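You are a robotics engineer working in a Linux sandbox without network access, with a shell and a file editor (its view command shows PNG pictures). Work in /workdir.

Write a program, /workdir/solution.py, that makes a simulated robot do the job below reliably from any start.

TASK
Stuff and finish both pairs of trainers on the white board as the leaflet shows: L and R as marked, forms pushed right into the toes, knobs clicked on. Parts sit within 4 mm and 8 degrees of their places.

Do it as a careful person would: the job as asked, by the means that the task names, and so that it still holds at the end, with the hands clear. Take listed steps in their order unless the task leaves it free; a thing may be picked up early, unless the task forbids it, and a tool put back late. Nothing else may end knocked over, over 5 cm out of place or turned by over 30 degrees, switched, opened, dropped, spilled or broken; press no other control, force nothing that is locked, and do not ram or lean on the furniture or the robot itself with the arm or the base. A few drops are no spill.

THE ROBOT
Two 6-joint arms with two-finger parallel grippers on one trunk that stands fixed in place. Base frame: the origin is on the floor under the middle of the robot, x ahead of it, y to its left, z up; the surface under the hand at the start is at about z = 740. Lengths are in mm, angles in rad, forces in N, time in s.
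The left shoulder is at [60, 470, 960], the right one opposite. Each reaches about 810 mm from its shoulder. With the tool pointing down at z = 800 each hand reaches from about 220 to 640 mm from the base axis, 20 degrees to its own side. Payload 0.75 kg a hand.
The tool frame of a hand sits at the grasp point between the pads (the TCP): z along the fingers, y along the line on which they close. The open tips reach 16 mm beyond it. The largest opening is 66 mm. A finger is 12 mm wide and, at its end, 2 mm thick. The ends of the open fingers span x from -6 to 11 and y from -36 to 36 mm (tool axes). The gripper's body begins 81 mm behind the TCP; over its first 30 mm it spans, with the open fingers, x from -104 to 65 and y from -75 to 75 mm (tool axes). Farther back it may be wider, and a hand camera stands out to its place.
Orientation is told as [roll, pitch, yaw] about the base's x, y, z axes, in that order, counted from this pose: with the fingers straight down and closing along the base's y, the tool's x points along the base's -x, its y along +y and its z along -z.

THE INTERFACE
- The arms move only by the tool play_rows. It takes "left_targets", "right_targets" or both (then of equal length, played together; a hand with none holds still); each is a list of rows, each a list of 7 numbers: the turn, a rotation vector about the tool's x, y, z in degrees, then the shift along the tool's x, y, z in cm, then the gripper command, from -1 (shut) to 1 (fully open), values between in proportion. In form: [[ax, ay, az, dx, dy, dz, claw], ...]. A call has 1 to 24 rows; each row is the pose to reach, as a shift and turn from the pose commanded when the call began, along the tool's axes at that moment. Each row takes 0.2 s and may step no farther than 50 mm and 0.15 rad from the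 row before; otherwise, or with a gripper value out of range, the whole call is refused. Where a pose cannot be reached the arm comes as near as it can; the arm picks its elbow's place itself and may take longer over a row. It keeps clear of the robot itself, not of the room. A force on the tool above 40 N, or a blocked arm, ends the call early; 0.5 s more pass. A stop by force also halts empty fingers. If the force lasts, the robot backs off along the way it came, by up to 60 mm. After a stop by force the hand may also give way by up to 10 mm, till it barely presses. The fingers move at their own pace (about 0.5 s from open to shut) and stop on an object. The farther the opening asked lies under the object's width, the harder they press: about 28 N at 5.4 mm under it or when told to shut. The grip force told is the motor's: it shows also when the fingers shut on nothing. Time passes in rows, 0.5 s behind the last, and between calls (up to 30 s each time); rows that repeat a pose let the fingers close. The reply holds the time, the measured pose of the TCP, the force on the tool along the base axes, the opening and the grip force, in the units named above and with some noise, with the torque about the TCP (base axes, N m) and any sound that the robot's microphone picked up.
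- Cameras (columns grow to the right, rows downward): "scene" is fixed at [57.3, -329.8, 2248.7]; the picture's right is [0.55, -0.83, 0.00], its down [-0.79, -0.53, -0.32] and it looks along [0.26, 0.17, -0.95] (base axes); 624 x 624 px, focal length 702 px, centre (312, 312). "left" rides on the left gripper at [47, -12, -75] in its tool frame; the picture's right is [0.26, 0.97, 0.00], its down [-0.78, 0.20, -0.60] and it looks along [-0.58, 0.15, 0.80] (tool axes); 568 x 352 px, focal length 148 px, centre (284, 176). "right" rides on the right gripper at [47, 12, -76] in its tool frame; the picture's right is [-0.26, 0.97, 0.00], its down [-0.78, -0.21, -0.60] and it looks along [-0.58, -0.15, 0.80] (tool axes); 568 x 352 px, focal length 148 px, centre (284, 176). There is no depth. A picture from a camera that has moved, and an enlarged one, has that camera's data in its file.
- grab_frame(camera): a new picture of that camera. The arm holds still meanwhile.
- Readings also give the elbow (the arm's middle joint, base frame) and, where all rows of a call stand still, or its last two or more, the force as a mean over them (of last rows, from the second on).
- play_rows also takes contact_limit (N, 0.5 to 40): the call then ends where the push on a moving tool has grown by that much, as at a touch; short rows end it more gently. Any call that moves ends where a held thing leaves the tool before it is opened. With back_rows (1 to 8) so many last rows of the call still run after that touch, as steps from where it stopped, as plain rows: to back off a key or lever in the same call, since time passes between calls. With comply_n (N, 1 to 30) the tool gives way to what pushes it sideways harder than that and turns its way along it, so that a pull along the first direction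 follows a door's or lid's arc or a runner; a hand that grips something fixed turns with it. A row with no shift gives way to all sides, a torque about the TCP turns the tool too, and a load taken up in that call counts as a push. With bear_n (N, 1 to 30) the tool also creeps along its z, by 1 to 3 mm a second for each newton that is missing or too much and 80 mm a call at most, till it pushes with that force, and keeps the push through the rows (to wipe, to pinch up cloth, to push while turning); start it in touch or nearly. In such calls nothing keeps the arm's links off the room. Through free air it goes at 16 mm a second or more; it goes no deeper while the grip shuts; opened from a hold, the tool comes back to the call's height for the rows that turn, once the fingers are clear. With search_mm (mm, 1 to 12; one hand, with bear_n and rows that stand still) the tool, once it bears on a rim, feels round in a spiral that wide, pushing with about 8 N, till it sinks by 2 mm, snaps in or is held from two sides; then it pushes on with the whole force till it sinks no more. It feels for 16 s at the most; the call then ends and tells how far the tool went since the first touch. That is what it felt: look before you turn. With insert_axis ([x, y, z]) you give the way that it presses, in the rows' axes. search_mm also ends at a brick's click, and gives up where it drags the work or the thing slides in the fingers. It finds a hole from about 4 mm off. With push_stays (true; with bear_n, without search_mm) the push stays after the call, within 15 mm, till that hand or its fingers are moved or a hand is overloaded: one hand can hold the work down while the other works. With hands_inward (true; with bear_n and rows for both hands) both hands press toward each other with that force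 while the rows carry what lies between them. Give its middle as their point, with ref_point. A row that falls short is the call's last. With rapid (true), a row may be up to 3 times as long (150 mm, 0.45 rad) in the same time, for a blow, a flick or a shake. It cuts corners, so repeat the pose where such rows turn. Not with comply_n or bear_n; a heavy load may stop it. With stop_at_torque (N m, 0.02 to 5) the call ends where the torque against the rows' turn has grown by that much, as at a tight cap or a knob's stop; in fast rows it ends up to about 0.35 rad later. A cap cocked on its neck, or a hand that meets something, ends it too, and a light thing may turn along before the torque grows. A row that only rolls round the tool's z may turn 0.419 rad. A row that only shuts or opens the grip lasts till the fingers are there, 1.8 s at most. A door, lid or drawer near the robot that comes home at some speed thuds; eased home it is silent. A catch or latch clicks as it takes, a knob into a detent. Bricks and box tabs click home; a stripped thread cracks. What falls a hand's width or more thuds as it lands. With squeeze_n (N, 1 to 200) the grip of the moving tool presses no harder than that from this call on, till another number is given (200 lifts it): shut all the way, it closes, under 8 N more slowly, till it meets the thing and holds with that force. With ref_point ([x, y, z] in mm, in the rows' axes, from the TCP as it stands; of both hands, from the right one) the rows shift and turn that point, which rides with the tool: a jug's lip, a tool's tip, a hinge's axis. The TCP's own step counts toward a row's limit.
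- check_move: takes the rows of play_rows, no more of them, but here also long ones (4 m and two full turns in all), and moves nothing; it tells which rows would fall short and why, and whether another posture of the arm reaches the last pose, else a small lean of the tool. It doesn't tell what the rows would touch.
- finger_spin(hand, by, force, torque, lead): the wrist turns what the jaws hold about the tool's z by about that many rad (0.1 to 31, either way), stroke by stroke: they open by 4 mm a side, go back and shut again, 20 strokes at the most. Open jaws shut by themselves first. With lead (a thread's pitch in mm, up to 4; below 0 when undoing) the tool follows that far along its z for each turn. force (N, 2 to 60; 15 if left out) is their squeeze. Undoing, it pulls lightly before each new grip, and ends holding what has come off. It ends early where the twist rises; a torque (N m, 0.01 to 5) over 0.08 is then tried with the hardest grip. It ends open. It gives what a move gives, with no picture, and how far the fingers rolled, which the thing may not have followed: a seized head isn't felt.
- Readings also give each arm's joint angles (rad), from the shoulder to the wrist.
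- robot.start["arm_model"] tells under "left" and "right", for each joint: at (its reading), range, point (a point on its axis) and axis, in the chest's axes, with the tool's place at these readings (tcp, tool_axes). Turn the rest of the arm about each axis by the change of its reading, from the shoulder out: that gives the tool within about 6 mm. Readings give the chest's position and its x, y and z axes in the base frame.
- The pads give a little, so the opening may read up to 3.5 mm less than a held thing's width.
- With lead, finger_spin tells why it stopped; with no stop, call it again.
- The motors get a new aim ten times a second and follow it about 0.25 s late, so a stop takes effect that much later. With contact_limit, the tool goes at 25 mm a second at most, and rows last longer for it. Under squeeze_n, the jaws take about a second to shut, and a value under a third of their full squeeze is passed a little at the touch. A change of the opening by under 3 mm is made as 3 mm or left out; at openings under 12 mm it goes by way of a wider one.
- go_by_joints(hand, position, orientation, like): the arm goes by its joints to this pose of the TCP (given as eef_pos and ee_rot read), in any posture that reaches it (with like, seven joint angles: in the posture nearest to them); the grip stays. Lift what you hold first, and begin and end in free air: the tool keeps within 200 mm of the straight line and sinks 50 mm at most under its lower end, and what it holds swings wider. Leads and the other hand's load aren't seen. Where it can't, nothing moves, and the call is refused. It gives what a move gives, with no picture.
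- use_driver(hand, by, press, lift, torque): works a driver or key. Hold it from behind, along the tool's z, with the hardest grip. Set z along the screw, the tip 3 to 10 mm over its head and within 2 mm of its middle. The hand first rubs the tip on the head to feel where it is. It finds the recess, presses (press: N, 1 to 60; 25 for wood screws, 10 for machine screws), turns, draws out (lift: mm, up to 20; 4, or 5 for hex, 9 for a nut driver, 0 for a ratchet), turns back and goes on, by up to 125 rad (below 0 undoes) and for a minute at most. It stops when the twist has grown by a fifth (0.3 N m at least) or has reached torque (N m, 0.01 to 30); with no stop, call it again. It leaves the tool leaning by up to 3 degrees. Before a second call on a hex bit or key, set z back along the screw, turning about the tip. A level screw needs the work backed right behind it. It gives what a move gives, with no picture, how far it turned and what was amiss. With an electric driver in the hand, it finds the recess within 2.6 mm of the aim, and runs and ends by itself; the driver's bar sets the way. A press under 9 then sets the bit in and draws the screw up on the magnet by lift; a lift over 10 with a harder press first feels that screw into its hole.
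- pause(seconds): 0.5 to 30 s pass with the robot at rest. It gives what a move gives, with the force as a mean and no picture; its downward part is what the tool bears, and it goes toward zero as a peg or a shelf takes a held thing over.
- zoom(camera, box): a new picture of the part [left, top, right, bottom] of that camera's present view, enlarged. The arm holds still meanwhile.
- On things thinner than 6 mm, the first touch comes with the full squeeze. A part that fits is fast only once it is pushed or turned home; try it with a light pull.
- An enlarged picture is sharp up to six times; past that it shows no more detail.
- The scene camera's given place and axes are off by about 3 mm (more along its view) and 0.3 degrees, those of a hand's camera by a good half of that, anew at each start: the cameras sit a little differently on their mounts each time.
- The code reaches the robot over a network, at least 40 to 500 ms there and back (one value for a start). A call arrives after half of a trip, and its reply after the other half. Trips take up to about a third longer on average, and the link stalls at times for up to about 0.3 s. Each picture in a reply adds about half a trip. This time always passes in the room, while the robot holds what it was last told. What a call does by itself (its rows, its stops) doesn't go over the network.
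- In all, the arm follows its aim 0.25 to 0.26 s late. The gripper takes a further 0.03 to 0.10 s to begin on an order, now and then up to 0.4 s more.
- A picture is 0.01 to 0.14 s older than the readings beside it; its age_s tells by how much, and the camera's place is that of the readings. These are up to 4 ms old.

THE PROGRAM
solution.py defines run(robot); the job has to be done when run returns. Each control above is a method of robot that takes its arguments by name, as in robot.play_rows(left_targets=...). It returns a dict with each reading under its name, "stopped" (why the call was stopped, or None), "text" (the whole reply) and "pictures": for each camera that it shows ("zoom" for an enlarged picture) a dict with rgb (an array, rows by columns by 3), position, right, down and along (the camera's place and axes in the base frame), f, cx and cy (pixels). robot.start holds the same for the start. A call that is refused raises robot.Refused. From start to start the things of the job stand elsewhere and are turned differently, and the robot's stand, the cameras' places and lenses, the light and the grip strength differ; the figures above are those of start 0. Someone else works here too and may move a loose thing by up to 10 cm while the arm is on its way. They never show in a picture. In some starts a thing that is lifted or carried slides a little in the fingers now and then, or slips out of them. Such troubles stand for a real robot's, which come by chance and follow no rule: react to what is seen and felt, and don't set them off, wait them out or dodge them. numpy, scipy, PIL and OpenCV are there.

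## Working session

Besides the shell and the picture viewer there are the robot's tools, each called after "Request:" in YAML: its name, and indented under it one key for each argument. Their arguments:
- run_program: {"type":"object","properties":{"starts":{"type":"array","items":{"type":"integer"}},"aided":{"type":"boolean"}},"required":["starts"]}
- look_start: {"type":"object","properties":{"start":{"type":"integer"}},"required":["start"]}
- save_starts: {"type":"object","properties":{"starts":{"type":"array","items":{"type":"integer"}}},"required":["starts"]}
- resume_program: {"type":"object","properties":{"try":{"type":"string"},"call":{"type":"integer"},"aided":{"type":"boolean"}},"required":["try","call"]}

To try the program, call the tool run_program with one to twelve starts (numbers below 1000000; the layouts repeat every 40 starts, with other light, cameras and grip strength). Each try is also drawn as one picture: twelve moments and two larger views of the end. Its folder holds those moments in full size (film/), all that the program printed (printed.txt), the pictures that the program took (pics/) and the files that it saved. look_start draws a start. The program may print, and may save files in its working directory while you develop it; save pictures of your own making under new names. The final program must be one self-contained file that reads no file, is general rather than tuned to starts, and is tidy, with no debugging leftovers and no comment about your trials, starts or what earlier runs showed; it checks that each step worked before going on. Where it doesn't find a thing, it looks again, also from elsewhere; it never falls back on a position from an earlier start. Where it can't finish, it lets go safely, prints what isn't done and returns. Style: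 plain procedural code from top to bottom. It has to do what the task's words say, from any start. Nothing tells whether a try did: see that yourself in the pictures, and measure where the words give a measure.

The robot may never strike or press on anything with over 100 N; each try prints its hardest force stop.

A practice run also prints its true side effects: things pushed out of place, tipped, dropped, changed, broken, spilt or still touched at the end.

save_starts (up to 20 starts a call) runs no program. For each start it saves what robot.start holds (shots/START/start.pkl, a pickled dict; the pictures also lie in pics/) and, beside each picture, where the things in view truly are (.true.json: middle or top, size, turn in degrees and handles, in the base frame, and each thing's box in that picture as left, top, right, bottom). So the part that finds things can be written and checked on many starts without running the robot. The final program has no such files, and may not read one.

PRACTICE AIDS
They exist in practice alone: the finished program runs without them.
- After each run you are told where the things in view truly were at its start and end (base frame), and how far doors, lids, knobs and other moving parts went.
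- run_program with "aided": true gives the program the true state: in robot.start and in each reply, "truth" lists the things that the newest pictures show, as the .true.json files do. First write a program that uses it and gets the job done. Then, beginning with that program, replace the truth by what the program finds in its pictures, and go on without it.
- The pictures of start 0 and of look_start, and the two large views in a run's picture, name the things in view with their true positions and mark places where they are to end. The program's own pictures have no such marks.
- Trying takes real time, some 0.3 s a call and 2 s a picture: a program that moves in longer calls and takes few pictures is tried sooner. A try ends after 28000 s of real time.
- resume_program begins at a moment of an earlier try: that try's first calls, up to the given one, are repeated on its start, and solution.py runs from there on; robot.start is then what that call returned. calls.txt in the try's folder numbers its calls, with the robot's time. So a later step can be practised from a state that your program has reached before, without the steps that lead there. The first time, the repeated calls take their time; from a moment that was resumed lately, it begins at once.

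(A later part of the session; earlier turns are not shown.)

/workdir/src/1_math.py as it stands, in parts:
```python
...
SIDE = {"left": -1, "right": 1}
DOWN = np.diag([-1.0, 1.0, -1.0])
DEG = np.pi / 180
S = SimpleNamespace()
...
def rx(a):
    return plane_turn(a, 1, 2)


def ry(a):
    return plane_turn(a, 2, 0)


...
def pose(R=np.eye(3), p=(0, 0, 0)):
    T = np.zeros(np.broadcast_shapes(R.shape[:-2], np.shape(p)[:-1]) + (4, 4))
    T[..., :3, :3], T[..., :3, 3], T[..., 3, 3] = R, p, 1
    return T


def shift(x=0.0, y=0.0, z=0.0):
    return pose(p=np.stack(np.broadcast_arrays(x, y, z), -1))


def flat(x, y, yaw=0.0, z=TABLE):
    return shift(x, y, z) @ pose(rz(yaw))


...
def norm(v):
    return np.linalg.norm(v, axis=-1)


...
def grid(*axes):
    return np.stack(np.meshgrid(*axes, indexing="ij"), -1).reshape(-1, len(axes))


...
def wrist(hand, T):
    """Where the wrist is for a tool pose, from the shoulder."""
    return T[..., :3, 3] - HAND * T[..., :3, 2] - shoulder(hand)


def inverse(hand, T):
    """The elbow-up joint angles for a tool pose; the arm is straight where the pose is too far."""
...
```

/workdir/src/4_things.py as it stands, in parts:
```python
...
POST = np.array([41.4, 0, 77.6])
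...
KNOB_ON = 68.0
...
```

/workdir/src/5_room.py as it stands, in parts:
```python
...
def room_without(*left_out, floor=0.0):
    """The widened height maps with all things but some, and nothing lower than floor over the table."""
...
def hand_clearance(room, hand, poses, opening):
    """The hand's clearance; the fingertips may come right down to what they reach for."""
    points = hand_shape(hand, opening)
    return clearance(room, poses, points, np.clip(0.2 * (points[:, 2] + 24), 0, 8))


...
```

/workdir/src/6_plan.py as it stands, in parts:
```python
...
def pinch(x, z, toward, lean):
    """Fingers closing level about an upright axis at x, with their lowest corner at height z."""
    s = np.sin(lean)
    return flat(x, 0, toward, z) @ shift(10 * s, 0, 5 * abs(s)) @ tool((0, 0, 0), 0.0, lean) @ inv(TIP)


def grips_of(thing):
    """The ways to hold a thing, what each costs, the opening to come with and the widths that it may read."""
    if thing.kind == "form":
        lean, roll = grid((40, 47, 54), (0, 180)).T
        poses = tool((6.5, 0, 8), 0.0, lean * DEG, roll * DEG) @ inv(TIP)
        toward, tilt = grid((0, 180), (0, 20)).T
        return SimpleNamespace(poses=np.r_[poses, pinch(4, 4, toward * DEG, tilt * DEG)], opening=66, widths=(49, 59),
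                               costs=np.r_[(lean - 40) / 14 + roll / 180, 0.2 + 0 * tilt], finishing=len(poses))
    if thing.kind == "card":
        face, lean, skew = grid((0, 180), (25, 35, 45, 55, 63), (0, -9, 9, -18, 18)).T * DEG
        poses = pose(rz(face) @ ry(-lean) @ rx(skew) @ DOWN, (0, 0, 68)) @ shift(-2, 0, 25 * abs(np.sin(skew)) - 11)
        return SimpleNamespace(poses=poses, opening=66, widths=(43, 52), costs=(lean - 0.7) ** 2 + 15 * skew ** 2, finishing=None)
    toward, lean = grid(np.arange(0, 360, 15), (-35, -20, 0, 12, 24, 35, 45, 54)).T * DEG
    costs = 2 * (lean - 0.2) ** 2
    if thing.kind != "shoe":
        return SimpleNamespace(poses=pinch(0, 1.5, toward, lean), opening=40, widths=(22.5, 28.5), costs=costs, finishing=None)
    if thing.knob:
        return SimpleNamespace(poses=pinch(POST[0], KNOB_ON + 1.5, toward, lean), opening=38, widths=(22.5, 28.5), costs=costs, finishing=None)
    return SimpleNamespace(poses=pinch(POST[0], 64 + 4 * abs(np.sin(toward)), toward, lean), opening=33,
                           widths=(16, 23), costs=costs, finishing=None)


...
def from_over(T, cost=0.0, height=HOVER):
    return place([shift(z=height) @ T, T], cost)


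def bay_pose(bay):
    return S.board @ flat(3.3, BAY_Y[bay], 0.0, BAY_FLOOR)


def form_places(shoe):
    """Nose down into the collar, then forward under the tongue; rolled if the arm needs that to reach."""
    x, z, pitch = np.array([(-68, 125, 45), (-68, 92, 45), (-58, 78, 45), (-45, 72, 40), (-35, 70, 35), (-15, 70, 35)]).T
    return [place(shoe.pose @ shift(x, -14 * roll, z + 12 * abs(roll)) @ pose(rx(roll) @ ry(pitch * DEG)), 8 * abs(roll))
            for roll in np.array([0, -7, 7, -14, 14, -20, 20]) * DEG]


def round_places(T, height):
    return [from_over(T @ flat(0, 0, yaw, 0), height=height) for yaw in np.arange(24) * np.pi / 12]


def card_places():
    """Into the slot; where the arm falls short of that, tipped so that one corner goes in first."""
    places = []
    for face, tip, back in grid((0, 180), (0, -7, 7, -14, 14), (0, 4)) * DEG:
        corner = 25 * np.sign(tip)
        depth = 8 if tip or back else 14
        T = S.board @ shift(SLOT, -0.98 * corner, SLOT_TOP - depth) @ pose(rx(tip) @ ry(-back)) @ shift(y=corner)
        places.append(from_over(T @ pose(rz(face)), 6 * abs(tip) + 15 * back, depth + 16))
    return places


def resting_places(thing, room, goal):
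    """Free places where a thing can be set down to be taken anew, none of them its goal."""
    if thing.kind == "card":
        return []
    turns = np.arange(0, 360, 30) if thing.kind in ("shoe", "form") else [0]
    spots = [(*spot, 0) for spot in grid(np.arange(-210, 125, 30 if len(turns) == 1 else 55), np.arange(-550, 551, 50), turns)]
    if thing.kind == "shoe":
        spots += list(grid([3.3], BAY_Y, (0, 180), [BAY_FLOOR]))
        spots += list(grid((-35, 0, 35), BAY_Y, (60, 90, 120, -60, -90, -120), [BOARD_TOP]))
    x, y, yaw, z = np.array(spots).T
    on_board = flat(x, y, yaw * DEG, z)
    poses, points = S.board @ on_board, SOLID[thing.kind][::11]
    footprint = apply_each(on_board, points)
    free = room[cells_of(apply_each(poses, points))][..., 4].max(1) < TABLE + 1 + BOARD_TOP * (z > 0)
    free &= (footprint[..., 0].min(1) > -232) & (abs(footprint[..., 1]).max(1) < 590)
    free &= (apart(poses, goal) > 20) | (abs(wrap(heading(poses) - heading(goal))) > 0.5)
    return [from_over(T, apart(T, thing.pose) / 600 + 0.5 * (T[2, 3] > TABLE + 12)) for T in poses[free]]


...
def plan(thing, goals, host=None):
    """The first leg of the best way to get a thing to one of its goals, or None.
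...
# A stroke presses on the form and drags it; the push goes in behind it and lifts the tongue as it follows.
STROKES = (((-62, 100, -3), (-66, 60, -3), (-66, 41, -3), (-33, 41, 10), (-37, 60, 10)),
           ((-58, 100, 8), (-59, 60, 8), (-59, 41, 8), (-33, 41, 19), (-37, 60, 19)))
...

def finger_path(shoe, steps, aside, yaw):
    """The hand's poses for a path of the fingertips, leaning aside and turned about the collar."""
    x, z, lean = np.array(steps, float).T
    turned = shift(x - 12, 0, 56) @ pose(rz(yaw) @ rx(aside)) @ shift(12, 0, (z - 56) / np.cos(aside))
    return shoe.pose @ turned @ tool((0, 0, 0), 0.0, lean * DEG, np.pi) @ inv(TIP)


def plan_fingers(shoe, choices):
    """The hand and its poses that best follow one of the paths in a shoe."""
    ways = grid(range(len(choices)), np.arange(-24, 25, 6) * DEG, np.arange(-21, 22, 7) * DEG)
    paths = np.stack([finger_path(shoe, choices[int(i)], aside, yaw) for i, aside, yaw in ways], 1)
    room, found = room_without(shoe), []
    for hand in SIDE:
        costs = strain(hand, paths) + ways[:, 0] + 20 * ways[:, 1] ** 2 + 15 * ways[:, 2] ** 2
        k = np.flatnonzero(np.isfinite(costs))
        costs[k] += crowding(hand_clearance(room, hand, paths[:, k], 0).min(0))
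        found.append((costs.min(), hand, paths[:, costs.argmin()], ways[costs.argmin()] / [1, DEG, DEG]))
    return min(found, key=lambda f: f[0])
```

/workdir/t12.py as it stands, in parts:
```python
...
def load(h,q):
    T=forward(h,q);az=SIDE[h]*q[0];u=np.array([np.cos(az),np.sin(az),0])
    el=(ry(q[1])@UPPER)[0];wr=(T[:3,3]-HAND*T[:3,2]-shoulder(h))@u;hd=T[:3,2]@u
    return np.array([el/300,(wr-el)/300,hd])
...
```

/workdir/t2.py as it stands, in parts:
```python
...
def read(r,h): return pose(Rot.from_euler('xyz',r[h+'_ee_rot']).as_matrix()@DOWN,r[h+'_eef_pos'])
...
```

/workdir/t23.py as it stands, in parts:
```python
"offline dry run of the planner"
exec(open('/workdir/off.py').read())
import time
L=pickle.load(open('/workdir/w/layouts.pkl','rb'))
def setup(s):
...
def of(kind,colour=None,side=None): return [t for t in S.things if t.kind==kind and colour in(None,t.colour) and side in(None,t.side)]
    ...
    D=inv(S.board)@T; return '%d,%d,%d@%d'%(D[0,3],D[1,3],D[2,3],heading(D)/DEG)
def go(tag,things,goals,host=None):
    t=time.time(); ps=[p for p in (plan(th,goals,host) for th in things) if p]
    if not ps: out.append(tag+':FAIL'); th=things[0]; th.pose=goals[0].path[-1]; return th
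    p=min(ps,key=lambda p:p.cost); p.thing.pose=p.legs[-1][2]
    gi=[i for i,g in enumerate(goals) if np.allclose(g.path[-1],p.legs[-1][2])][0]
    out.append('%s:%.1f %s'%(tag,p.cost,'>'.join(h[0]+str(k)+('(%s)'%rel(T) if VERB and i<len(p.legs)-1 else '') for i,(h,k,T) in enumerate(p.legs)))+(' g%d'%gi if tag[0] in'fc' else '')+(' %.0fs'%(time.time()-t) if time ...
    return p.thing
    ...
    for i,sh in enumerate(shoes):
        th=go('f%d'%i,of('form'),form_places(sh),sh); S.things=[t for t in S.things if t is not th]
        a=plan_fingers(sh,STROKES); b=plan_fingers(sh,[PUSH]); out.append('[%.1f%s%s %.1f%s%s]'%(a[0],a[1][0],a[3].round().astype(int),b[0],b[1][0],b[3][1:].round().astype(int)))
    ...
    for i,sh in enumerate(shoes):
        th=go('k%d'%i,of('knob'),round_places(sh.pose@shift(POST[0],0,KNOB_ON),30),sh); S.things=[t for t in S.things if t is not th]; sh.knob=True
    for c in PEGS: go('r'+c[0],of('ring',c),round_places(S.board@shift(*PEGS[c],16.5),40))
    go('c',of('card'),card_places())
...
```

```bash
cd /workdir && export OMP_NUM_THREADS=1; python3 - <<'E'
exec(open('/workdir/off.py').read())
L=pickle.load(open('/workdir/w/layouts.pkl','rb')); L[7]=(flat(487,72,0.),L[7][1]); pickle.dump(L,open('/workdir/w/layouts.pkl','wb'))
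p='src/6_plan.py'; s=open(p).read()
s=s.replace("poses=pinch(0, 1.5, toward, lean), opening=40,","poses=pinch(0, 5 if thing.kind == \"ring\" else 1.5, toward, lean), opening=35,")
s=s.replace("opening=38","opening=35")
s=s.replace('''def round_places(T, height):
    return [from_over(T @ flat(0, 0, yaw, 0), height=height) for yaw in np.arange(24) * np.pi / 12]
''','''def knob_places(shoe):
    return [from_over(shoe.pose @ flat(POST[0], 0, yaw, KNOB_ON), height=30) for yaw in np.arange(24) * np.pi / 12]


def ring_places(colour):
    """Down the peg, or only part of the way where the hand has no room."""
    return [from_over(S.board @ flat(*PEGS[colour], yaw, z), (z - 18) / 10, 54 - z)
            for z, yaw in grid((18, 27), np.arange(24) * np.pi / 12)]
''')
open(p,'w').write(s)
p='t23.py'; s=open(p).read()
s=s.replace("round_places(sh.pose@shift(POST[0],0,KNOB_ON),30)","knob_places(sh)").replace("round_places(S.board@shift(*PEGS[c],16.5),40)","ring_places(c)").replace("tag[0] in'fc'","tag[0] in'fcr'")
open(p,'w').write(s)
E
(python3 t23.py 0 1 2 3 4 5 6 7 8 9 -v > /tmp/a.txt &  python3 t23.py 10 11 12 13 14 15 16 17 18 19 -v > /tmp/b.txt; wait); cat /tmp/a.txt /tmp/b.txt | sed 's/ | / /g; s/\[ /[/g; s/  */ /g'
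```

```text
0 [487. -28.] 8s s0:7.1 r59(-35,50,16@-90)>l4 s1:3.1 l172 s2:3.8 l166 s3:3.0 r35 
 f0:3.0 l0 g0 [0.0l[0 0 0] 0.0l[0 0]] f1:4.5 l2 g0 [0.2l[0 -6 0] 0.0l[0 0]] f2:3.0 r0 g0 [0.0r[0 0 0] 0.0r[0 0]] f3:3.0 r0 g0 [0.0r[0 0 0] 0.2r[0 -7]] 
 k0:3.0 l27 k1:3.1 l148 k2:4.0 l158 k3:4.3 r99 rb:4.0 l126 g9 ro:7.2 r7 g23 c:3.4 r12 g0
1 [437. -37.] 10s s0:3.7 r38 s1:3.1 l148 s2:3.7 l158 s3:3.0 r3 
 f0:3.5 l0 g0 [0.0l[0 0 0] 0.0l[0 0]] f1:4.2 r0 g2 [0.0l[0 0 0] 0.0l[0 0]] f2:4.0 r1 g0 [0.0r[0 0 0] 0.0r[0 0]] f3:FAIL [0.0r[0 0 0] 0.9r[ 0 -14]] 
 k0:3.0 l107 k1:3.2 r68 k2:3.0 r35 k3:3.0 r123 rb:10.1 r99(-150,-249,0@0)>r70 g16 ro:7.3 r175 g2 c:3.0 r10 g0
2 [487. 68.] 8s s0:6.8 r3(-35,-150,16@90)>l124 s1:3.0 l3 s2:3.1 l172 s3:3.0 r27 
 f0:3.0 l0 g0 [0.0l[0 0 0] 0.1l[0 0]] f1:3.0 l0 g0 [0.0l[0 0 0] 0.0l[0 0]] f2:5.7 r2 g4 [0.2l[0 -6 0] 0.2l[0 -7]] f3:3.0 r0 g0 [0.0r[0 0 0] 0.0r[0 0]] 
 k0:3.0 l179 k1:3.0 l35 k2:3.1 l28 k3:3.0 r3 rb:7.3 r59(-210,-250,0@0)>l150 g6 ro:FAIL c:4.8 l25 g16
3 [587. -30.] 7s s0:8.5 r174(-35,50,16@90)>l158 s1:7.2 l140(120,450,0@90)>l174 s2:13.3 l79(3,-50,8@180)>r108(-45,-300,0@-149)>r21 s3:3.8 r45 
 f0:4.3 l4 g0 [0.3l[0 -6 0] 0.0l[0 0]] f1:10.8 l0(-100,450,0@59)>l4 g5 [4.3l[ 1 -18 -7] infl[-24 -21]] f2:5.4 r4 g2 [1.2r[0 12 -7] 0.8r[6 7]] f3:3.3 r0 g0 [0.0r[0 0 0] 0.9r[ 0 -14]] 
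 k0:3.4 l5 k1:4.0 l158 k2:3.4 r101 k3:5.8 r182 rb:4.8 l150 g6 ro:7.1 r64 g4 c:FAIL
4 [487. 18.] 7s s0:6.9 r171(-35,-50,16@119)>l123 s1:3.1 l4 s2:3.4 l165 s3:3.0 r3 
 f0:3.0 l0 g0 [0.0l[0 0 0] 0.0l[0 0]] f1:3.3 l0 g0 [0.0l[0 0 0] 0.0l[0 0]] f2:3.6 r2 g0 [0.1r[0 0 0] 0.0r[0 0]] f3:3.0 r0 g0 [0.0r[0 0 0] 0.2r[0 -7]] 
 k0:3.0 l19 k1:3.1 l76 k2:3.1 r84 k3:6.4 l3(-180,50,0@0)>r11 rb:4.0 l134 g8 ro:7.2 r184 g13 c:4.8 r12 g8
5 [537. 66.] 9s s0:7.3 r4(-35,-150,16@59)>l141 s1:3.1 l4 s2:3.3 l173 s3:3.1 r20 
 f0:3.0 l0 g0 [0.0l[0 0 0] 0.1l[0 0]] f1:4.0 l0 g0 [0.0l[0 0 0] 0.0l[0 0]] f2:7.1 r4 g6 [1.2l[ 0 -12 7] 1.4l[-6 -7]] f3:3.5 r2 g0 [0.1r[0 0 0] 0.9r[ 0 -14]] 
 k0:3.0 l99 k1:3.1 l44 k2:3.4 l5 k3:9.0 l99(-210,50,0@0)>r36 rb:7.3 r147(-210,-100,0@0)>l6 g0 ro:6.3 l167 g27 c:3.7 l36 g10
6 [587. 15.] 8s s0:8.8 r45(-35,-50,16@-90)>l23 s1:3.7 l190 s2:13.4 l11(10,300,0@180)>l127(-35,-150,16@90)>r15 s3:3.3 r5 
 f0:3.5 l2 g0 [0.0l[0 0 0] 0.0l[0 0]] f1:6.2 l4 g3 [1.4l[1 -6 0] 1.8l[-6 -7]] f2:7.1 r4 g6 [2.8r[1 12 0] infl[-24 -21]] f3:3.9 r2 g0 [0.2r[0 6 0] 0.9r[ 0 -14]] 
 k0:3.1 l60 k1:3.5 l13 k2:3.7 r14 k3:3.4 r45 rb:4.0 l62 g17 ro:7.1 r104 g23 c:FAIL
7 [487. 72.] 9s s0:6.8 r3(-35,-150,16@90)>l124 s1:3.0 l3 s2:3.1 l172 s3:3.6 r4 
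 f0:3.0 l0 g0 [0.0l[0 0 0] 0.1l[0 0]] f1:6.2 l6(-155,250,0@29)>l0 g0 [0.0l[0 0 0] 0.0l[0 0]] f2:5.5 r2 g4 [0.2l[0 -6 0] 0.0l[0 0]] f3:4.0 r1 g0 [0.0r[0 0 0] 0.9r[ 0 -14]] 
 k0:3.0 l11 k1:4.3 l147 k2:5.2 l161 k3:9.0 l43(-210,0,0@0)>r3 rb:5.2 l142 g7 ro:7.1 l96 g0 c:3.2 l30 g10
8 [487. 16.] 8s s0:7.0 r147(-35,-50,16@119)>l123 s1:3.1 l156 s2:3.4 l165 s3:3.0 r3 
 f0:3.0 l0 g0 [0.0l[0 0 0] 0.0l[0 0]] f1:5.9 l1 g0 [0.0l[0 0 0] 0.0l[0 0]] f2:3.6 r2 g0 [0.1r[0 0 0] 0.0r[0 0]] f3:3.0 r0 g0 [0.0r[0 0 0] 0.8r[-6 -7]] 
 k0:3.0 l11 k1:3.1 l4 k2:3.1 r180 k3:3.2 r186 rb:4.0 l78 g15 ro:5.4 l119 g9 c:3.5 l36 g10
9 [487. -86.] 11s s0:7.2 r172(-35,50,16@59)>l156 s1:6.4 l3(65,450,0@0)>l173 s2:10.4 l163(10,300,0@150)>l78(3,-49,8@180)>r3 s3:3.0 r3 
 f0:3.0 l0 g0 [0.0l[0 0 0] 0.0l[0 0]] f1:3.7 r2 g0 [0.0r[0 0 0] 0.0r[0 0]] f2:4.0 r1 g0 [0.0r[0 0 0] 0.0r[0 0]] f3:FAIL [0.0r[0 0 0] 0.9r[ 0 -14]] 
 k0:3.1 l116 k1:3.1 r84 k2:3.0 r179 k3:4.3 r147 rb:5.8 r158 g5 ro:6.5 r48 g30 c:3.0 r10 g0
10 [487. 119.] 9s s0:6.5 r164(3,-150,8@180)>l60 s1:3.0 l3 s2:3.1 l148 s3:3.1 r20 
 f0:3.0 l0 g0 [0.0l[0 0 0] 0.3l[0 7]] f1:4.0 l1 g0 [0.0l[0 0 0] 0.0l[0 0]] f2:7.1 r0(-155,-300,0@-59)>l0 g0 [0.0l[0 0 0] 0.0l[0 0]] f3:4.8 r0 g2 [0.2r[0 0 0] 0.9r[ 0 -14]] 
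 k0:3.0 l59 k1:3.0 l3 k2:3.2 l20 k3:3.7 l13 rb:4.3 l78 g15 ro:7.1 l48 g6 c:3.7 l32 g10
11 [437. -40.] 10s s0:7.0 r131(0,-50,16@90)>l124 s1:3.1 l172 s2:4.6 l165 s3:3.0 r3 
 f0:3.1 l0 g0 [0.0l[0 0 0] 0.0l[0 0]] f1:4.1 r2 g0 [0.0l[0 0 0] 0.0l[0 0]] f2:3.4 r0 g0 [0.0r[0 0 0] 0.0r[0 0]] f3:FAIL [0.0r[0 0 0] 0.0r[0 0]] 
 k0:3.0 l123 k1:3.1 r156 k2:3.5 r98 k3:4.3 r51 rb:4.3 l38 g20 ro:7.5 r35(-30,-250,0@0)>r46 g19 c:3.0 r5 g0
12 [587. 65.] 7s s0:8.0 r85(-35,-50,16@-90)>l22 s1:6.4 l67(65,450,0@150)>l165 s2:5.2 l182 s3:6.4 r67(65,-450,0@-90)>r21 
 f0:4.4 l0 g0 [0.0l[0 0 0] 0.0l[0 0]] f1:4.3 l4 g0 [0.4l[0 -6 0] 0.0l[0 0]] f2:FAIL [5.7l[ 1 -18 -7] infl[-24 -21]] f3:5.3 r4 g2 [1.1r[0 12 -7] 1.2r[6 14]] 
 k0:3.1 l12 k1:3.4 l93 k2:4.2 l6 k3:7.2 l139(-210,50,0@0)>r29 rb:4.0 l54 g18 ro:7.1 r48 g6 c:8.3 l36 g17
13 [537. 115.] 7s s0:7.2 r5(-35,-150,16@90)>l140 s1:3.0 l187 s2:3.3 l157 s3:3.3 r21 
 f0:3.0 l0 g0 [0.0l[0 0 0] 0.2l[0 7]] f1:5.6 l1 g0 [0.0l[0 0 0] 0.0l[0 0]] f2:FAIL [0.2l[0 -6 0] 0.0l[0 0]] f3:5.3 r4 g2 [0.9r[0 12 0] 1.0r[6 -7]] 
 k0:3.0 l51 k1:3.0 l35 k2:3.2 l148 k3:6.6 l86 rb:4.0 l166 g4 ro:6.5 l48 g30 c:3.6 l35 g10
14 [587. 23.] 7s s0:8.6 r37(-35,-50,16@-59)>l7 s1:3.5 l181 s2:12.1 l77(3,-50,8@180)>r124(-45,-350,0@-149)>r30 s3:3.3 r13 
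 f0:3.5 l2 g0 [0.0l[0 0 0] 0.0l[0 0]] f1:6.6 l4 g1 [1.3l[1 -6 0] 1.1l[-6 -7]] f2:7.3 r4 g6 [3.7r[1 18 7] infl[-24 -21]] f3:4.3 r4 g0 [0.2r[0 6 0] 0.2r[0 -7]] 
 k0:3.1 l4 k1:3.4 l37 k2:3.7 r182 k3:9.3 l187(-180,50,0@0)>r21 rb:4.3 l102 g12 ro:7.0 r103 g11 c:FAIL
15 [537. 69.] 8s s0:7.2 r4(-35,-150,16@59)>l141 s1:3.1 l156 s2:5.4 l189 s3:3.6 r13 
 f0:3.0 l0 g0 [0.0l[0 0 0] 0.1l[0 0]] f1:6.2 l6(-155,250,0@29)>l0 g0 [0.0l[0 0 0] 0.0l[0 0]] f2:7.1 r4 g6 [1.2l[ 0 -12 7] 1.1l[-6 -7]] f3:3.6 r2 g0 [0.1r[0 0 0] 0.2r[0 -7]] 
 k0:3.0 l123 k1:3.1 l4 k2:3.4 l53 k3:7.5 l43(-210,50,0@0)>r36 rb:4.5 l111 g11 ro:6.6 l151 g5 c:8.7 l37 g16
16 [587. 12.] 8s s0:9.2 r7(0,-50,16@59)>l159 s1:3.7 l190 s2:13.6 l11(10,300,0@180)>l127(-35,-150,16@90)>r14 s3:3.4 r5 
 f0:3.5 l2 g0 [0.0l[0 0 0] 0.0l[0 0]] f1:6.3 l4 g3 [1.6l[1 -6 0] 2.4l[-6 -7]] f2:7.1 r4 g6 [2.5r[1 12 0] infl[-24 -21]] f3:3.8 r2 g0 [0.2r[0 6 0] 0.9r[6 7]] 
 k0:3.1 l20 k1:3.7 l182 k2:3.7 r6 k3:7.7 l139(-210,50,0@0)>r12 rb:4.0 l70 g16 ro:9.1 r144 g42 c:FAIL
17 [537. 66.] 8s s0:7.3 r4(-35,-150,16@59)>l141 s1:3.1 l4 s2:3.4 l173 s3:3.1 r20 
 f0:3.0 l0 g0 [0.0l[0 0 0] 0.1l[0 0]] f1:3.0 l0 g0 [0.0l[0 0 0] 0.0l[0 0]] f2:7.1 r4 g6 [1.3l[ 0 -12 7] 1.4l[-6 -7]] f3:6.8 r6(-155,-250,0@0)>r2 g0 [0.1r[0 0 0] 1.7r[6 14]] 
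 k0:3.0 l19 k1:3.1 l156 k2:3.6 l13 k3:4.8 r69 rb:4.5 l191 g1 ro:FAIL c:3.8 l36 g10
18 [587. -42.] 8s s0:8.5 r174(-35,50,16@90)>l158 s1:7.9 l3(10,450,0@59)>l183 s2:FAIL s3:3.1 r36 
 f0:7.6 l6(-155,300,0@29)>l4 g0 [0.6l[0 -6 7] 0.0l[0 0]] f1:9.9 l4 g5 [6.4l[ 1 -18 14] infl[-24 -21]] f2:5.3 r4 g2 [1.0r[0 12 0] 0.4r[0 0]] f3:3.0 r0 g0 [0.0r[0 0 0] 2.0r[ 0 -21]] 
 k0:3.4 l21 k1:5.0 l30 k2:3.4 r21 k3:6.2 r21 rb:4.2 l30 g21 ro:7.9 r191 g24 c:FAIL
19 [487. 115.] 9s s0:6.8 r20(3,-150,8@0)>l165 s1:3.0 l35 s2:3.1 l156 s3:3.1 r20 
 f0:3.0 l0 g0 [0.0l[0 0 0] 0.3l[0 7]] f1:3.0 l0 g0 [0.0l[0 0 0] 0.0l[0 0]] f2:8.2 r6(-155,-300,0@-59)>l2 g0 [0.0l[0 0 0] 0.0l[0 0]] f3:5.0 r1 g2 [0.1r[0 0 0] 0.8r[-6 -7]] 
 k0:3.0 l3 k1:3.0 l35 k2:3.1 l20 k3:3.4 l5 rb:4.0 l6 g0 ro:8.1 l15 g22 c:4.0 l32 g10
```

```bash
cd /workdir && export OMP_NUM_THREADS=1; cat > /tmp/t.py <<'E'
__name__='x'; exec(open('/workdir/t23.py').read())
for s in (16,18):
    setup(s)
    shoes=[of('shoe',c,d)[0] for c,d in(('black','L'),('black','R'),('orange','L'),('orange','R'))]
    for i,sh in enumerate(shoes): sh.pose=bay_pose(i); sh.knob=True
    S.things=[t for t in S.things if t.kind not in('form','knob','ring')]
    c=of('card')[0]; room=room_without(c)
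    hand='left' if S.board[1,3]>0 else 'right'; sg=SIDE[hand]
    P=grid((10,14,18,22,26),(0,2,4),np.arange(44,72,2),(12,15,18,21,24),(68,71),(5,8))
    be,al,pi,ph=(P[:,:4]*DEG).T; gz,dep=P[:,4:].T
    be=be*sg; ph=ph*sg
    G=shift(0,0,gz)@pose(ry(-pi)@rx(ph)@DOWN)@shift(-2,0,25*abs(np.sin(ph))-12)
    corner=25*np.sign(be)
    T=S.board@shift(SLOT,-.98*corner,SLOT_TOP-dep)@pose(rx(be)@ry(-al))@shift(y=corner)@G
    w=np.maximum(norm(wrist(hand,T)),norm(wrist(hand,shift(z=18)@T))); gap=hand_clearance(room,hand,T,60); q=inverse(hand,T)
    print(s,S.board[:2,3],hand)
    for b in (10,14,18,22,26):
      for f in (15,18,21,24):
        m=(w<602.5)&(P[:,0]==b)&(P[:,3]==f)
        if m.any():
            i=np.flatnonzero(m)[(gap[m]-.3*P[m,1]).argmax()]; print(P[i],'w %.0f gap %.1f'%(w[i],gap[i]),q[i])
E
python3 /tmp/t.py
```

```text
16 [587.    11.66] left
[10  4 58 15 71  5] w 601 gap -0.7 [ 0.68  1.31  0.44 -0.87  0.37  1.28]
[10  4 54 18 71  5] w 602 gap 2.5 [ 0.65  1.31  0.42 -0.54  0.36  0.98]
[10  4 52 21 71  5] w 602 gap 3.2 [ 0.63  1.31  0.42 -0.31  0.33  0.76]
[10  4 52 24 71  5] w 601 gap 2.5 [ 0.62  1.3   0.46 -0.15  0.27  0.6 ]
[14  4 50 15 71  5] w 602 gap 5.3 [ 0.64  1.29  0.42 -0.41  0.41  0.92]
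[14  2 52 18 71  5] w 602 gap 5.1 [ 0.62  1.29  0.43 -0.29  0.35  0.8 ]
[14  2 50 21 71  5] w 602 gap 6.4 [ 0.6   1.3   0.41 -0.05  0.34  0.58]
[14  2 50 24 71  5] w 601 gap 4.2 [0.59 1.3  0.44 0.14 0.3  0.39]
[18  2 48 15 71  5] w 602 gap 7.2 [ 0.61  1.28  0.43 -0.17  0.4   0.75]
[18  0 50 18 71  5] w 602 gap 5.0 [ 0.59  1.29  0.43 -0.02  0.36  0.61]
[18  2 46 21 71  5] w 601 gap 3.3 [0.58 1.28 0.45 0.2  0.35 0.4 ]
[18  2 46 24 68  5] w 601 gap 2.5 [0.56 1.3  0.45 0.4  0.33 0.21]
[22  2 44 15 71  5] w 600 gap 4.4 [0.58 1.26 0.47 0.08 0.4  0.58]
[22  0 46 18 68  5] w 602 gap 0.5 [0.57 1.29 0.44 0.23 0.38 0.43]
[22  0 54 21 68  5] w 591 gap -2.2 [0.58 1.23 0.64 0.42 0.09 0.2 ]
[22  0 46 24 68  5] w 600 gap 0.0 [0.54 1.29 0.47 0.63 0.33 0.03]
[26  0 44 15 71  5] w 599 gap -1.2 [0.55 1.24 0.5  0.29 0.38 0.43]
[26  0 44 18 68  5] w 598 gap -5.5 [0.54 1.26 0.51 0.48 0.35 0.24]
[26  0 44 21 71  5] w 597 gap -8.7 [0.53 1.25 0.54 0.7  0.33 0.02]
[26  0 46 24 68  5] w 595 gap -5.4 [ 0.52  1.26  0.57  0.99  0.28 -0.28]
18 [587.   -41.58] right
[10  0 50 15 71  5] w 602 gap 10.0 [ 0.6   1.26  0.44 -0.26  0.5   0.73]
[10  2 46 18 71  5] w 601 gap 10.0 [ 0.58  1.24  0.47 -0.1   0.47  0.58]
[10  2 44 21 71  5] w 602 gap 10.0 [0.56 1.26 0.43 0.07 0.5  0.43]
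[10  2 44 24 71  5] w 601 gap 7.9 [0.55 1.25 0.47 0.21 0.45 0.3 ]
[14  0 46 15 71  5] w 601 gap 10.9 [ 0.57  1.24  0.46 -0.06  0.5   0.6 ]
[14  0 44 18 71  5] w 602 gap 11.8 [0.55 1.26 0.42 0.1  0.52 0.46]
[14  0 44 21 71  5] w 601 gap 10.6 [0.54 1.24 0.47 0.24 0.47 0.33]
[14  0 44 24 71  5] w 599 gap 9.7 [0.52 1.24 0.49 0.39 0.44 0.18]
[18  0 44 15 68  5] w 598 gap 10.0 [0.55 1.21 0.53 0.1  0.45 0.5 ]
[18  0 44 18 71  5] w 595 gap 8.7 [0.53 1.19 0.58 0.26 0.41 0.35]
[18  0 44 21 71  5] w 594 gap 7.5 [0.52 1.19 0.6  0.43 0.38 0.17]
[18  0 44 24 68  5] w 594 gap 2.5 [ 0.51  1.21  0.6   0.62  0.37 -0.01]
[22  0 44 15 71  5] w 590 gap 5.0 [0.53 1.15 0.66 0.28 0.35 0.37]
[22  0 44 18 68  5] w 589 gap 2.5 [0.52 1.17 0.67 0.48 0.32 0.17]
[22  0 44 21 71  5] w 588 gap -0.3 [ 0.5   1.16  0.69  0.71  0.32 -0.06]
[22  0 44 24 68  5] w 589 gap 0.0 [ 0.49  1.18  0.68  0.92  0.33 -0.26]
[26  0 44 15 71  5] w 584 gap -1.2 [0.51 1.13 0.74 0.53 0.28 0.16]
[26  0 44 18 68  5] w 584 gap -5.5 [ 0.5   1.14  0.74  0.79  0.28 -0.1 ]
[26  0 44 21 71  5] w 583 gap -8.7 [ 0.48  1.15  0.75  1.04  0.29 -0.34]
[26  0 46 24 68  5] w 581 gap -5.4 [ 0.48  1.16  0.77  1.37  0.28 -0.69]
```

```bash
cd /workdir && export OMP_NUM_THREADS=1; python3 - <<'E'
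p='src/6_plan.py'; s=open(p).read()
s=s.replace("(25, 35, 45, 55, 63), (0, -9, 9, -18, 18))","(25, 35, 44, 50, 55), (0, -8, 8, -14, 14, -19, 19))")
s=s.replace("(0, 0, 68)) @ shift(-2, 0, 25 * abs(np.sin(skew)) - 11)","(0, 0, 70)) @ shift(-2, 0, 25 * abs(np.sin(skew)) - 12)")
s=s.replace("(0, -7, 7, -14, 14), (0, 4))","(0, -7, 7, -13, 13, -18, 18), (0, 3))").replace("depth = 8 if tip or back else 14","depth = 6 if tip or back else 12").replace("depth + 16))","depth + 14))")
s=s.replace("(-35, -20, 0, 12, 24, 35, 45, 54)","(-35, -20, 0, 12, 24, 30, 35, 40, 46, 54)").replace('5 if thing.kind == "ring"','7 if thing.kind == "ring"')
s=s.replace("np.arange(-210, 125, 30 if len(turns) == 1 else 55)","(-203, -185, -167, -130, -90, -45, 10, 65, 120)")
a=s.index("STROKES = "); b=s.index("def finger_path")
s=s[:a]+'''STROKES = (((-60, 90, -3), (-66, 60, -3), (-66, 41, -3), (-31, 41, 15), (-35, 60, 15)),
           ((-57, 90, 8), (-59, 60, 8), (-59, 41, 8), (-31, 41, 20), (-35, 60, 20)))
PUSH = ((-40, 90, 20), (-36, 60, 20), (-35, 41, 20), (-25, 41, 20), (-28.5, 41, 20), (-28.5, 22.3, 19), (-24.5, 22.3, 22),
        (-21, 27.5, 26), (-17, 33, 30), (-12.5, 38.6, 34), (-7.3, 44, 38), (-2, 44, 38), (-35, 48, 22))


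'''+s[b:]
s=s.replace('''def plan_fingers(''','''def plan_fingers(''')
open(p,'w').write(s)
p='t23.py'; s=open(p).read()
s=s.replace('''def go(tag,things,goals,host=None):
''','''from scipy.optimize import linear_sum_assignment
def choose(things,places,hosts):
    P=[[plan(t,places(h),h) for t in things] for h in hosts]
    C=np.array([[p.cost if p else 30+30*(i==0) for p in r] for i,r in enumerate(P)])
    return [things[linear_sum_assignment(C)[1][0]]]
def go(tag,things,goals,host=None):
''').replace("of('form'),form_places(sh)","choose(of('form'),form_places,shoes[i:]),form_places(sh)").replace("of('knob'),knob_places(sh)","choose(of('knob'),knob_places,shoes[i:]),knob_places(sh)")
open(p,'w').write(s)
E
(python3 t23.py 1 2 3 6 9 11 -v > /tmp/a.txt &  python3 t23.py 12 13 14 16 17 18 -v > /tmp/b.txt; wait); cat /tmp/a.txt /tmp/b.txt | sed 's/ | / /g; s/\[ /[/g; s/  */ /g'
```

```text
1 [437. -37.] 18s s0:3.7 r48 s1:3.1 l184 s2:3.6 l207 s3:3.0 r3 
 f0:6.2 l6(-167,250,0@-149)>l0 g0 [0.0l[0 0 0] 0.0l[0 0]] f1:3.6 l0 g0 [0.0l[0 0 0] 0.0l[0 0]] f2:3.1 r0 g0 [0.0r[0 0 0] 0.0r[0 0]] f3:4.0 r1 g0 [0.0r[0 0 0] 0.9r[ 0 -14]] 
 k0:3.0 l133 k1:3.2 r84 k2:3.0 r43 k3:3.0 r153 rb:9.1 r155(10,-400,0@0)>r38 g21 ro:5.6 r217 g27 c:3.0 r14 g0
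2 [487. 68.] 16s s0:6.8 r3(-35,-150,16@90)>l154 s1:3.0 l3 s2:3.1 l214 s3:3.0 r33 
 f0:3.0 l0 g0 [0.0l[0 0 0] 0.1l[0 0]] f1:3.0 l0 g0 [0.0l[0 0 0] 0.0l[0 0]] f2:5.7 r2 g4 [0.2l[0 -6 0] 0.2l[0 -7]] f3:3.0 r0 g0 [0.0r[0 0 0] 0.0r[0 0]] 
 k0:3.0 l223 k1:3.0 l43 k2:3.1 l34 k3:3.0 r3 rb:7.4 r73(-203,-250,0@0)>l188 g6 ro:FAIL c:4.2 l42 g14
3 [587. -30.] 15s s0:8.5 r218(-35,50,16@90)>l197 s1:7.0 l174(120,450,0@90)>l218 s2:12.9 l98(3,-50,8@180)>r134(-45,-300,0@-149)>r26 s3:3.7 r55 
 f0:4.6 l2 g1 [0.3l[0 -6 0] 0.0l[0 0]] f1:7.7 l4 g5 [4.3l[ 1 -18 -7] 6.5l[-18 -14]] f2:5.4 r4 g2 [1.2r[1 6 0] 0.0r[0 0]] f3:3.3 r0 g0 [0.0r[0 0 0] 0.9r[ 0 -14]] 
 k0:3.2 l5 k1:5.1 l218 k2:3.4 r126 k3:3.1 r194 rb:4.7 l188 g6 ro:5.6 r7 g24 c:FAIL
6 [587. 15.] 19s s0:8.7 r65(-35,-50,16@-90)>l29 s1:3.5 l217 s2:13.4 l13(10,300,0@180)>l159(-35,-150,16@90)>r19 s3:3.2 r15 
 f0:3.5 l2 g0 [0.0l[0 0 0] 0.0l[0 0]] f1:6.2 l4 g3 [1.4l[1 -6 0] 0.5l[0 -7]] f2:7.1 r4 g6 [2.8r[1 12 0] 2.8r[12 14]] f3:3.9 r2 g0 [0.2r[0 6 0] 0.9r[ 0 -14]] 
 k0:3.1 l74 k1:3.5 l7 k2:3.7 r18 k3:3.4 r56 rb:4.0 l78 g17 ro:5.6 r17 g47 c:FAIL
9 [487. -86.] 18s s0:3.9 r47 s1:6.4 l3(65,450,0@0)>l216 s2:10.3 l203(10,300,0@150)>l98(3,-49,8@180)>r3 s3:3.0 r3 
 f0:3.0 l0 g0 [0.0l[0 0 0] 0.0l[0 0]] f1:6.2 l4 g3 [0.0r[0 0 0] 0.0r[0 0]] f2:3.0 r0 g0 [0.0r[0 0 0] 0.0r[0 0]] f3:4.0 r1 g0 [0.0r[0 0 0] 0.9r[ 0 -14]] 
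 k0:3.1 l144 k1:3.1 r104 k2:3.0 r223 k3:4.3 r183 rb:4.8 r198 g5 ro:5.6 r60 g6 c:3.0 r14 g0
11 [437. -40.] 22s s0:6.9 r165(3,150,8@180)>l3 s1:3.1 l214 s2:4.6 l206 s3:3.0 r3 
 f0:3.1 l0 g0 [0.0l[0 0 0] 0.0l[0 0]] f1:5.5 l1 g0 [0.0l[0 0 0] 0.0l[0 0]] f2:3.2 r0 g0 [0.0r[0 0 0] 0.0r[0 0]] f3:3.4 r0 g0 [0.0r[0 0 0] 0.0r[0 0]] 
 k0:3.1 l2 k1:3.1 l174 k2:3.0 r173 k3:4.3 r63 rb:4.4 l48 g20 ro:7.5 r33(10,-250,0@0)>r48 g20 c:3.0 r7 g0
12 [587. 65.] 19s s0:7.7 r105(-35,-50,16@-90)>l27 s1:6.3 l63(10,450,0@150)>l225 s2:4.8 l228 s3:6.4 r83(65,-450,0@-90)>r26 
 f0:4.4 l0 g0 [0.0l[0 0 0] 0.0l[0 0]] f1:4.3 l4 g0 [0.4l[0 -6 0] 0.0l[0 0]] f2:FAIL [5.7l[ 1 -18 -7] 7.0l[-18 -14]] f3:5.3 r4 g2 [1.1r[0 12 -7] 0.9r[0 14]] 
 k0:3.1 l14 k1:3.2 l115 k2:5.3 l168 k3:3.4 r6 rb:4.0 l58 g19 ro:7.1 r50 g7 c:6.3 l50 g24
13 [537. 115.] 21s s0:7.1 r5(-35,-150,16@59)>l175 s1:3.0 l233 s2:3.2 l205 s3:3.3 r26 
 f0:3.0 l0 g0 [0.0l[0 0 0] 0.2l[0 7]] f1:9.7 r0(-203,50,0@90)>l0 g0 [0.0l[0 0 0] 0.0l[0 0]] f2:7.3 l1 g1 [0.2l[0 -6 0] 0.0l[0 0]] f3:5.3 r4 g2 [0.9r[0 12 0] 0.7r[0 -7]] 
 k0:3.0 l63 k1:4.3 l113 k2:3.2 l185 k3:3.5 r55 rb:4.0 l168 g8 ro:5.6 l60 g6 c:3.3 l49 g14
14 [587. 23.] 19s s0:8.6 r56(-35,-50,16@-90)>l28 s1:3.5 l226 s2:12.0 l96(3,-50,8@180)>r145(-45,-350,0@-149)>r38 s3:3.2 r15 
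 f0:3.5 l2 g0 [0.0l[0 0 0] 0.0l[0 0]] f1:6.6 l4 g1 [1.2l[1 -6 0] 0.2l[0 -7]] f2:7.3 r4 g6 [3.7r[1 18 7] 3.6r[12 14]] f3:4.3 r4 g0 [0.2r[0 6 0] 0.2r[0 -7]] 
 k0:5.9 l234 k1:3.4 l16 k2:3.7 r228 k3:3.2 r65 rb:4.4 l128 g12 ro:5.6 r117 g37 c:FAIL
16 [587. 12.] 19s s0:9.1 r8(0,-50,16@59)>l199 s1:3.6 l237 s2:13.4 l13(10,300,0@180)>l159(-35,-150,16@90)>r18 s3:3.4 r6 
 f0:3.5 l2 g0 [0.0l[0 0 0] 0.0l[0 0]] f1:6.3 l4 g3 [1.6l[1 -6 0] 0.8l[-6 -7]] f2:7.1 r4 g6 [2.5r[1 12 0] 2.3r[6 14]] f3:3.8 r2 g0 [0.2r[0 6 0] 0.9r[6 7]] 
 k0:4.3 l174 k1:3.5 l27 k2:4.2 r8 k3:3.2 r4 rb:4.0 l88 g16 ro:6.7 r67 g42 c:FAIL
17 [537. 66.] 20s s0:7.2 r64(-35,-50,16@-59)>l15 s1:3.1 l4 s2:3.4 l216 s3:3.1 r24 
 f0:3.0 l0 g0 [0.0l[0 0 0] 0.1l[0 0]] f1:3.0 l0 g0 [0.0l[0 0 0] 0.0l[0 0]] f2:10.3 r6(-167,-250,0@150)>r4 g6 [1.4l[1 -6 0] 0.6l[0 -7]] f3:3.5 r2 g0 [0.1r[0 0 0] 1.7r[6 14]] 
 k0:3.0 l173 k1:3.1 l74 k2:3.4 l16 k3:3.1 r14 rb:4.0 l48 g20 ro:FAIL c:3.3 l57 g14
18 [587. -42.] 22s s0:8.4 r238(-35,50,16@59)>l207 s1:7.8 l3(10,450,0@0)>l218 s2:FAIL s3:3.1 r44 
 f0:7.6 l6(-185,450,0@-120)>l4 g0 [0.6l[0 -6 7] 0.0l[0 0]] f1:9.9 l4 g5 [6.4l[ 1 -18 14] infl[-24 -21]] f2:5.3 r4 g2 [1.0r[0 12 0] 0.0r[0 0]] f3:3.0 r0 g0 [0.0r[0 0 0] 2.0r[ 0 -21]] 
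 k0:4.5 l15 k1:4.6 l28 k2:3.4 r106 k3:3.1 r4 rb:4.1 l8 g0 ro:7.0 r239 g24 c:9.9 r58 g27
```

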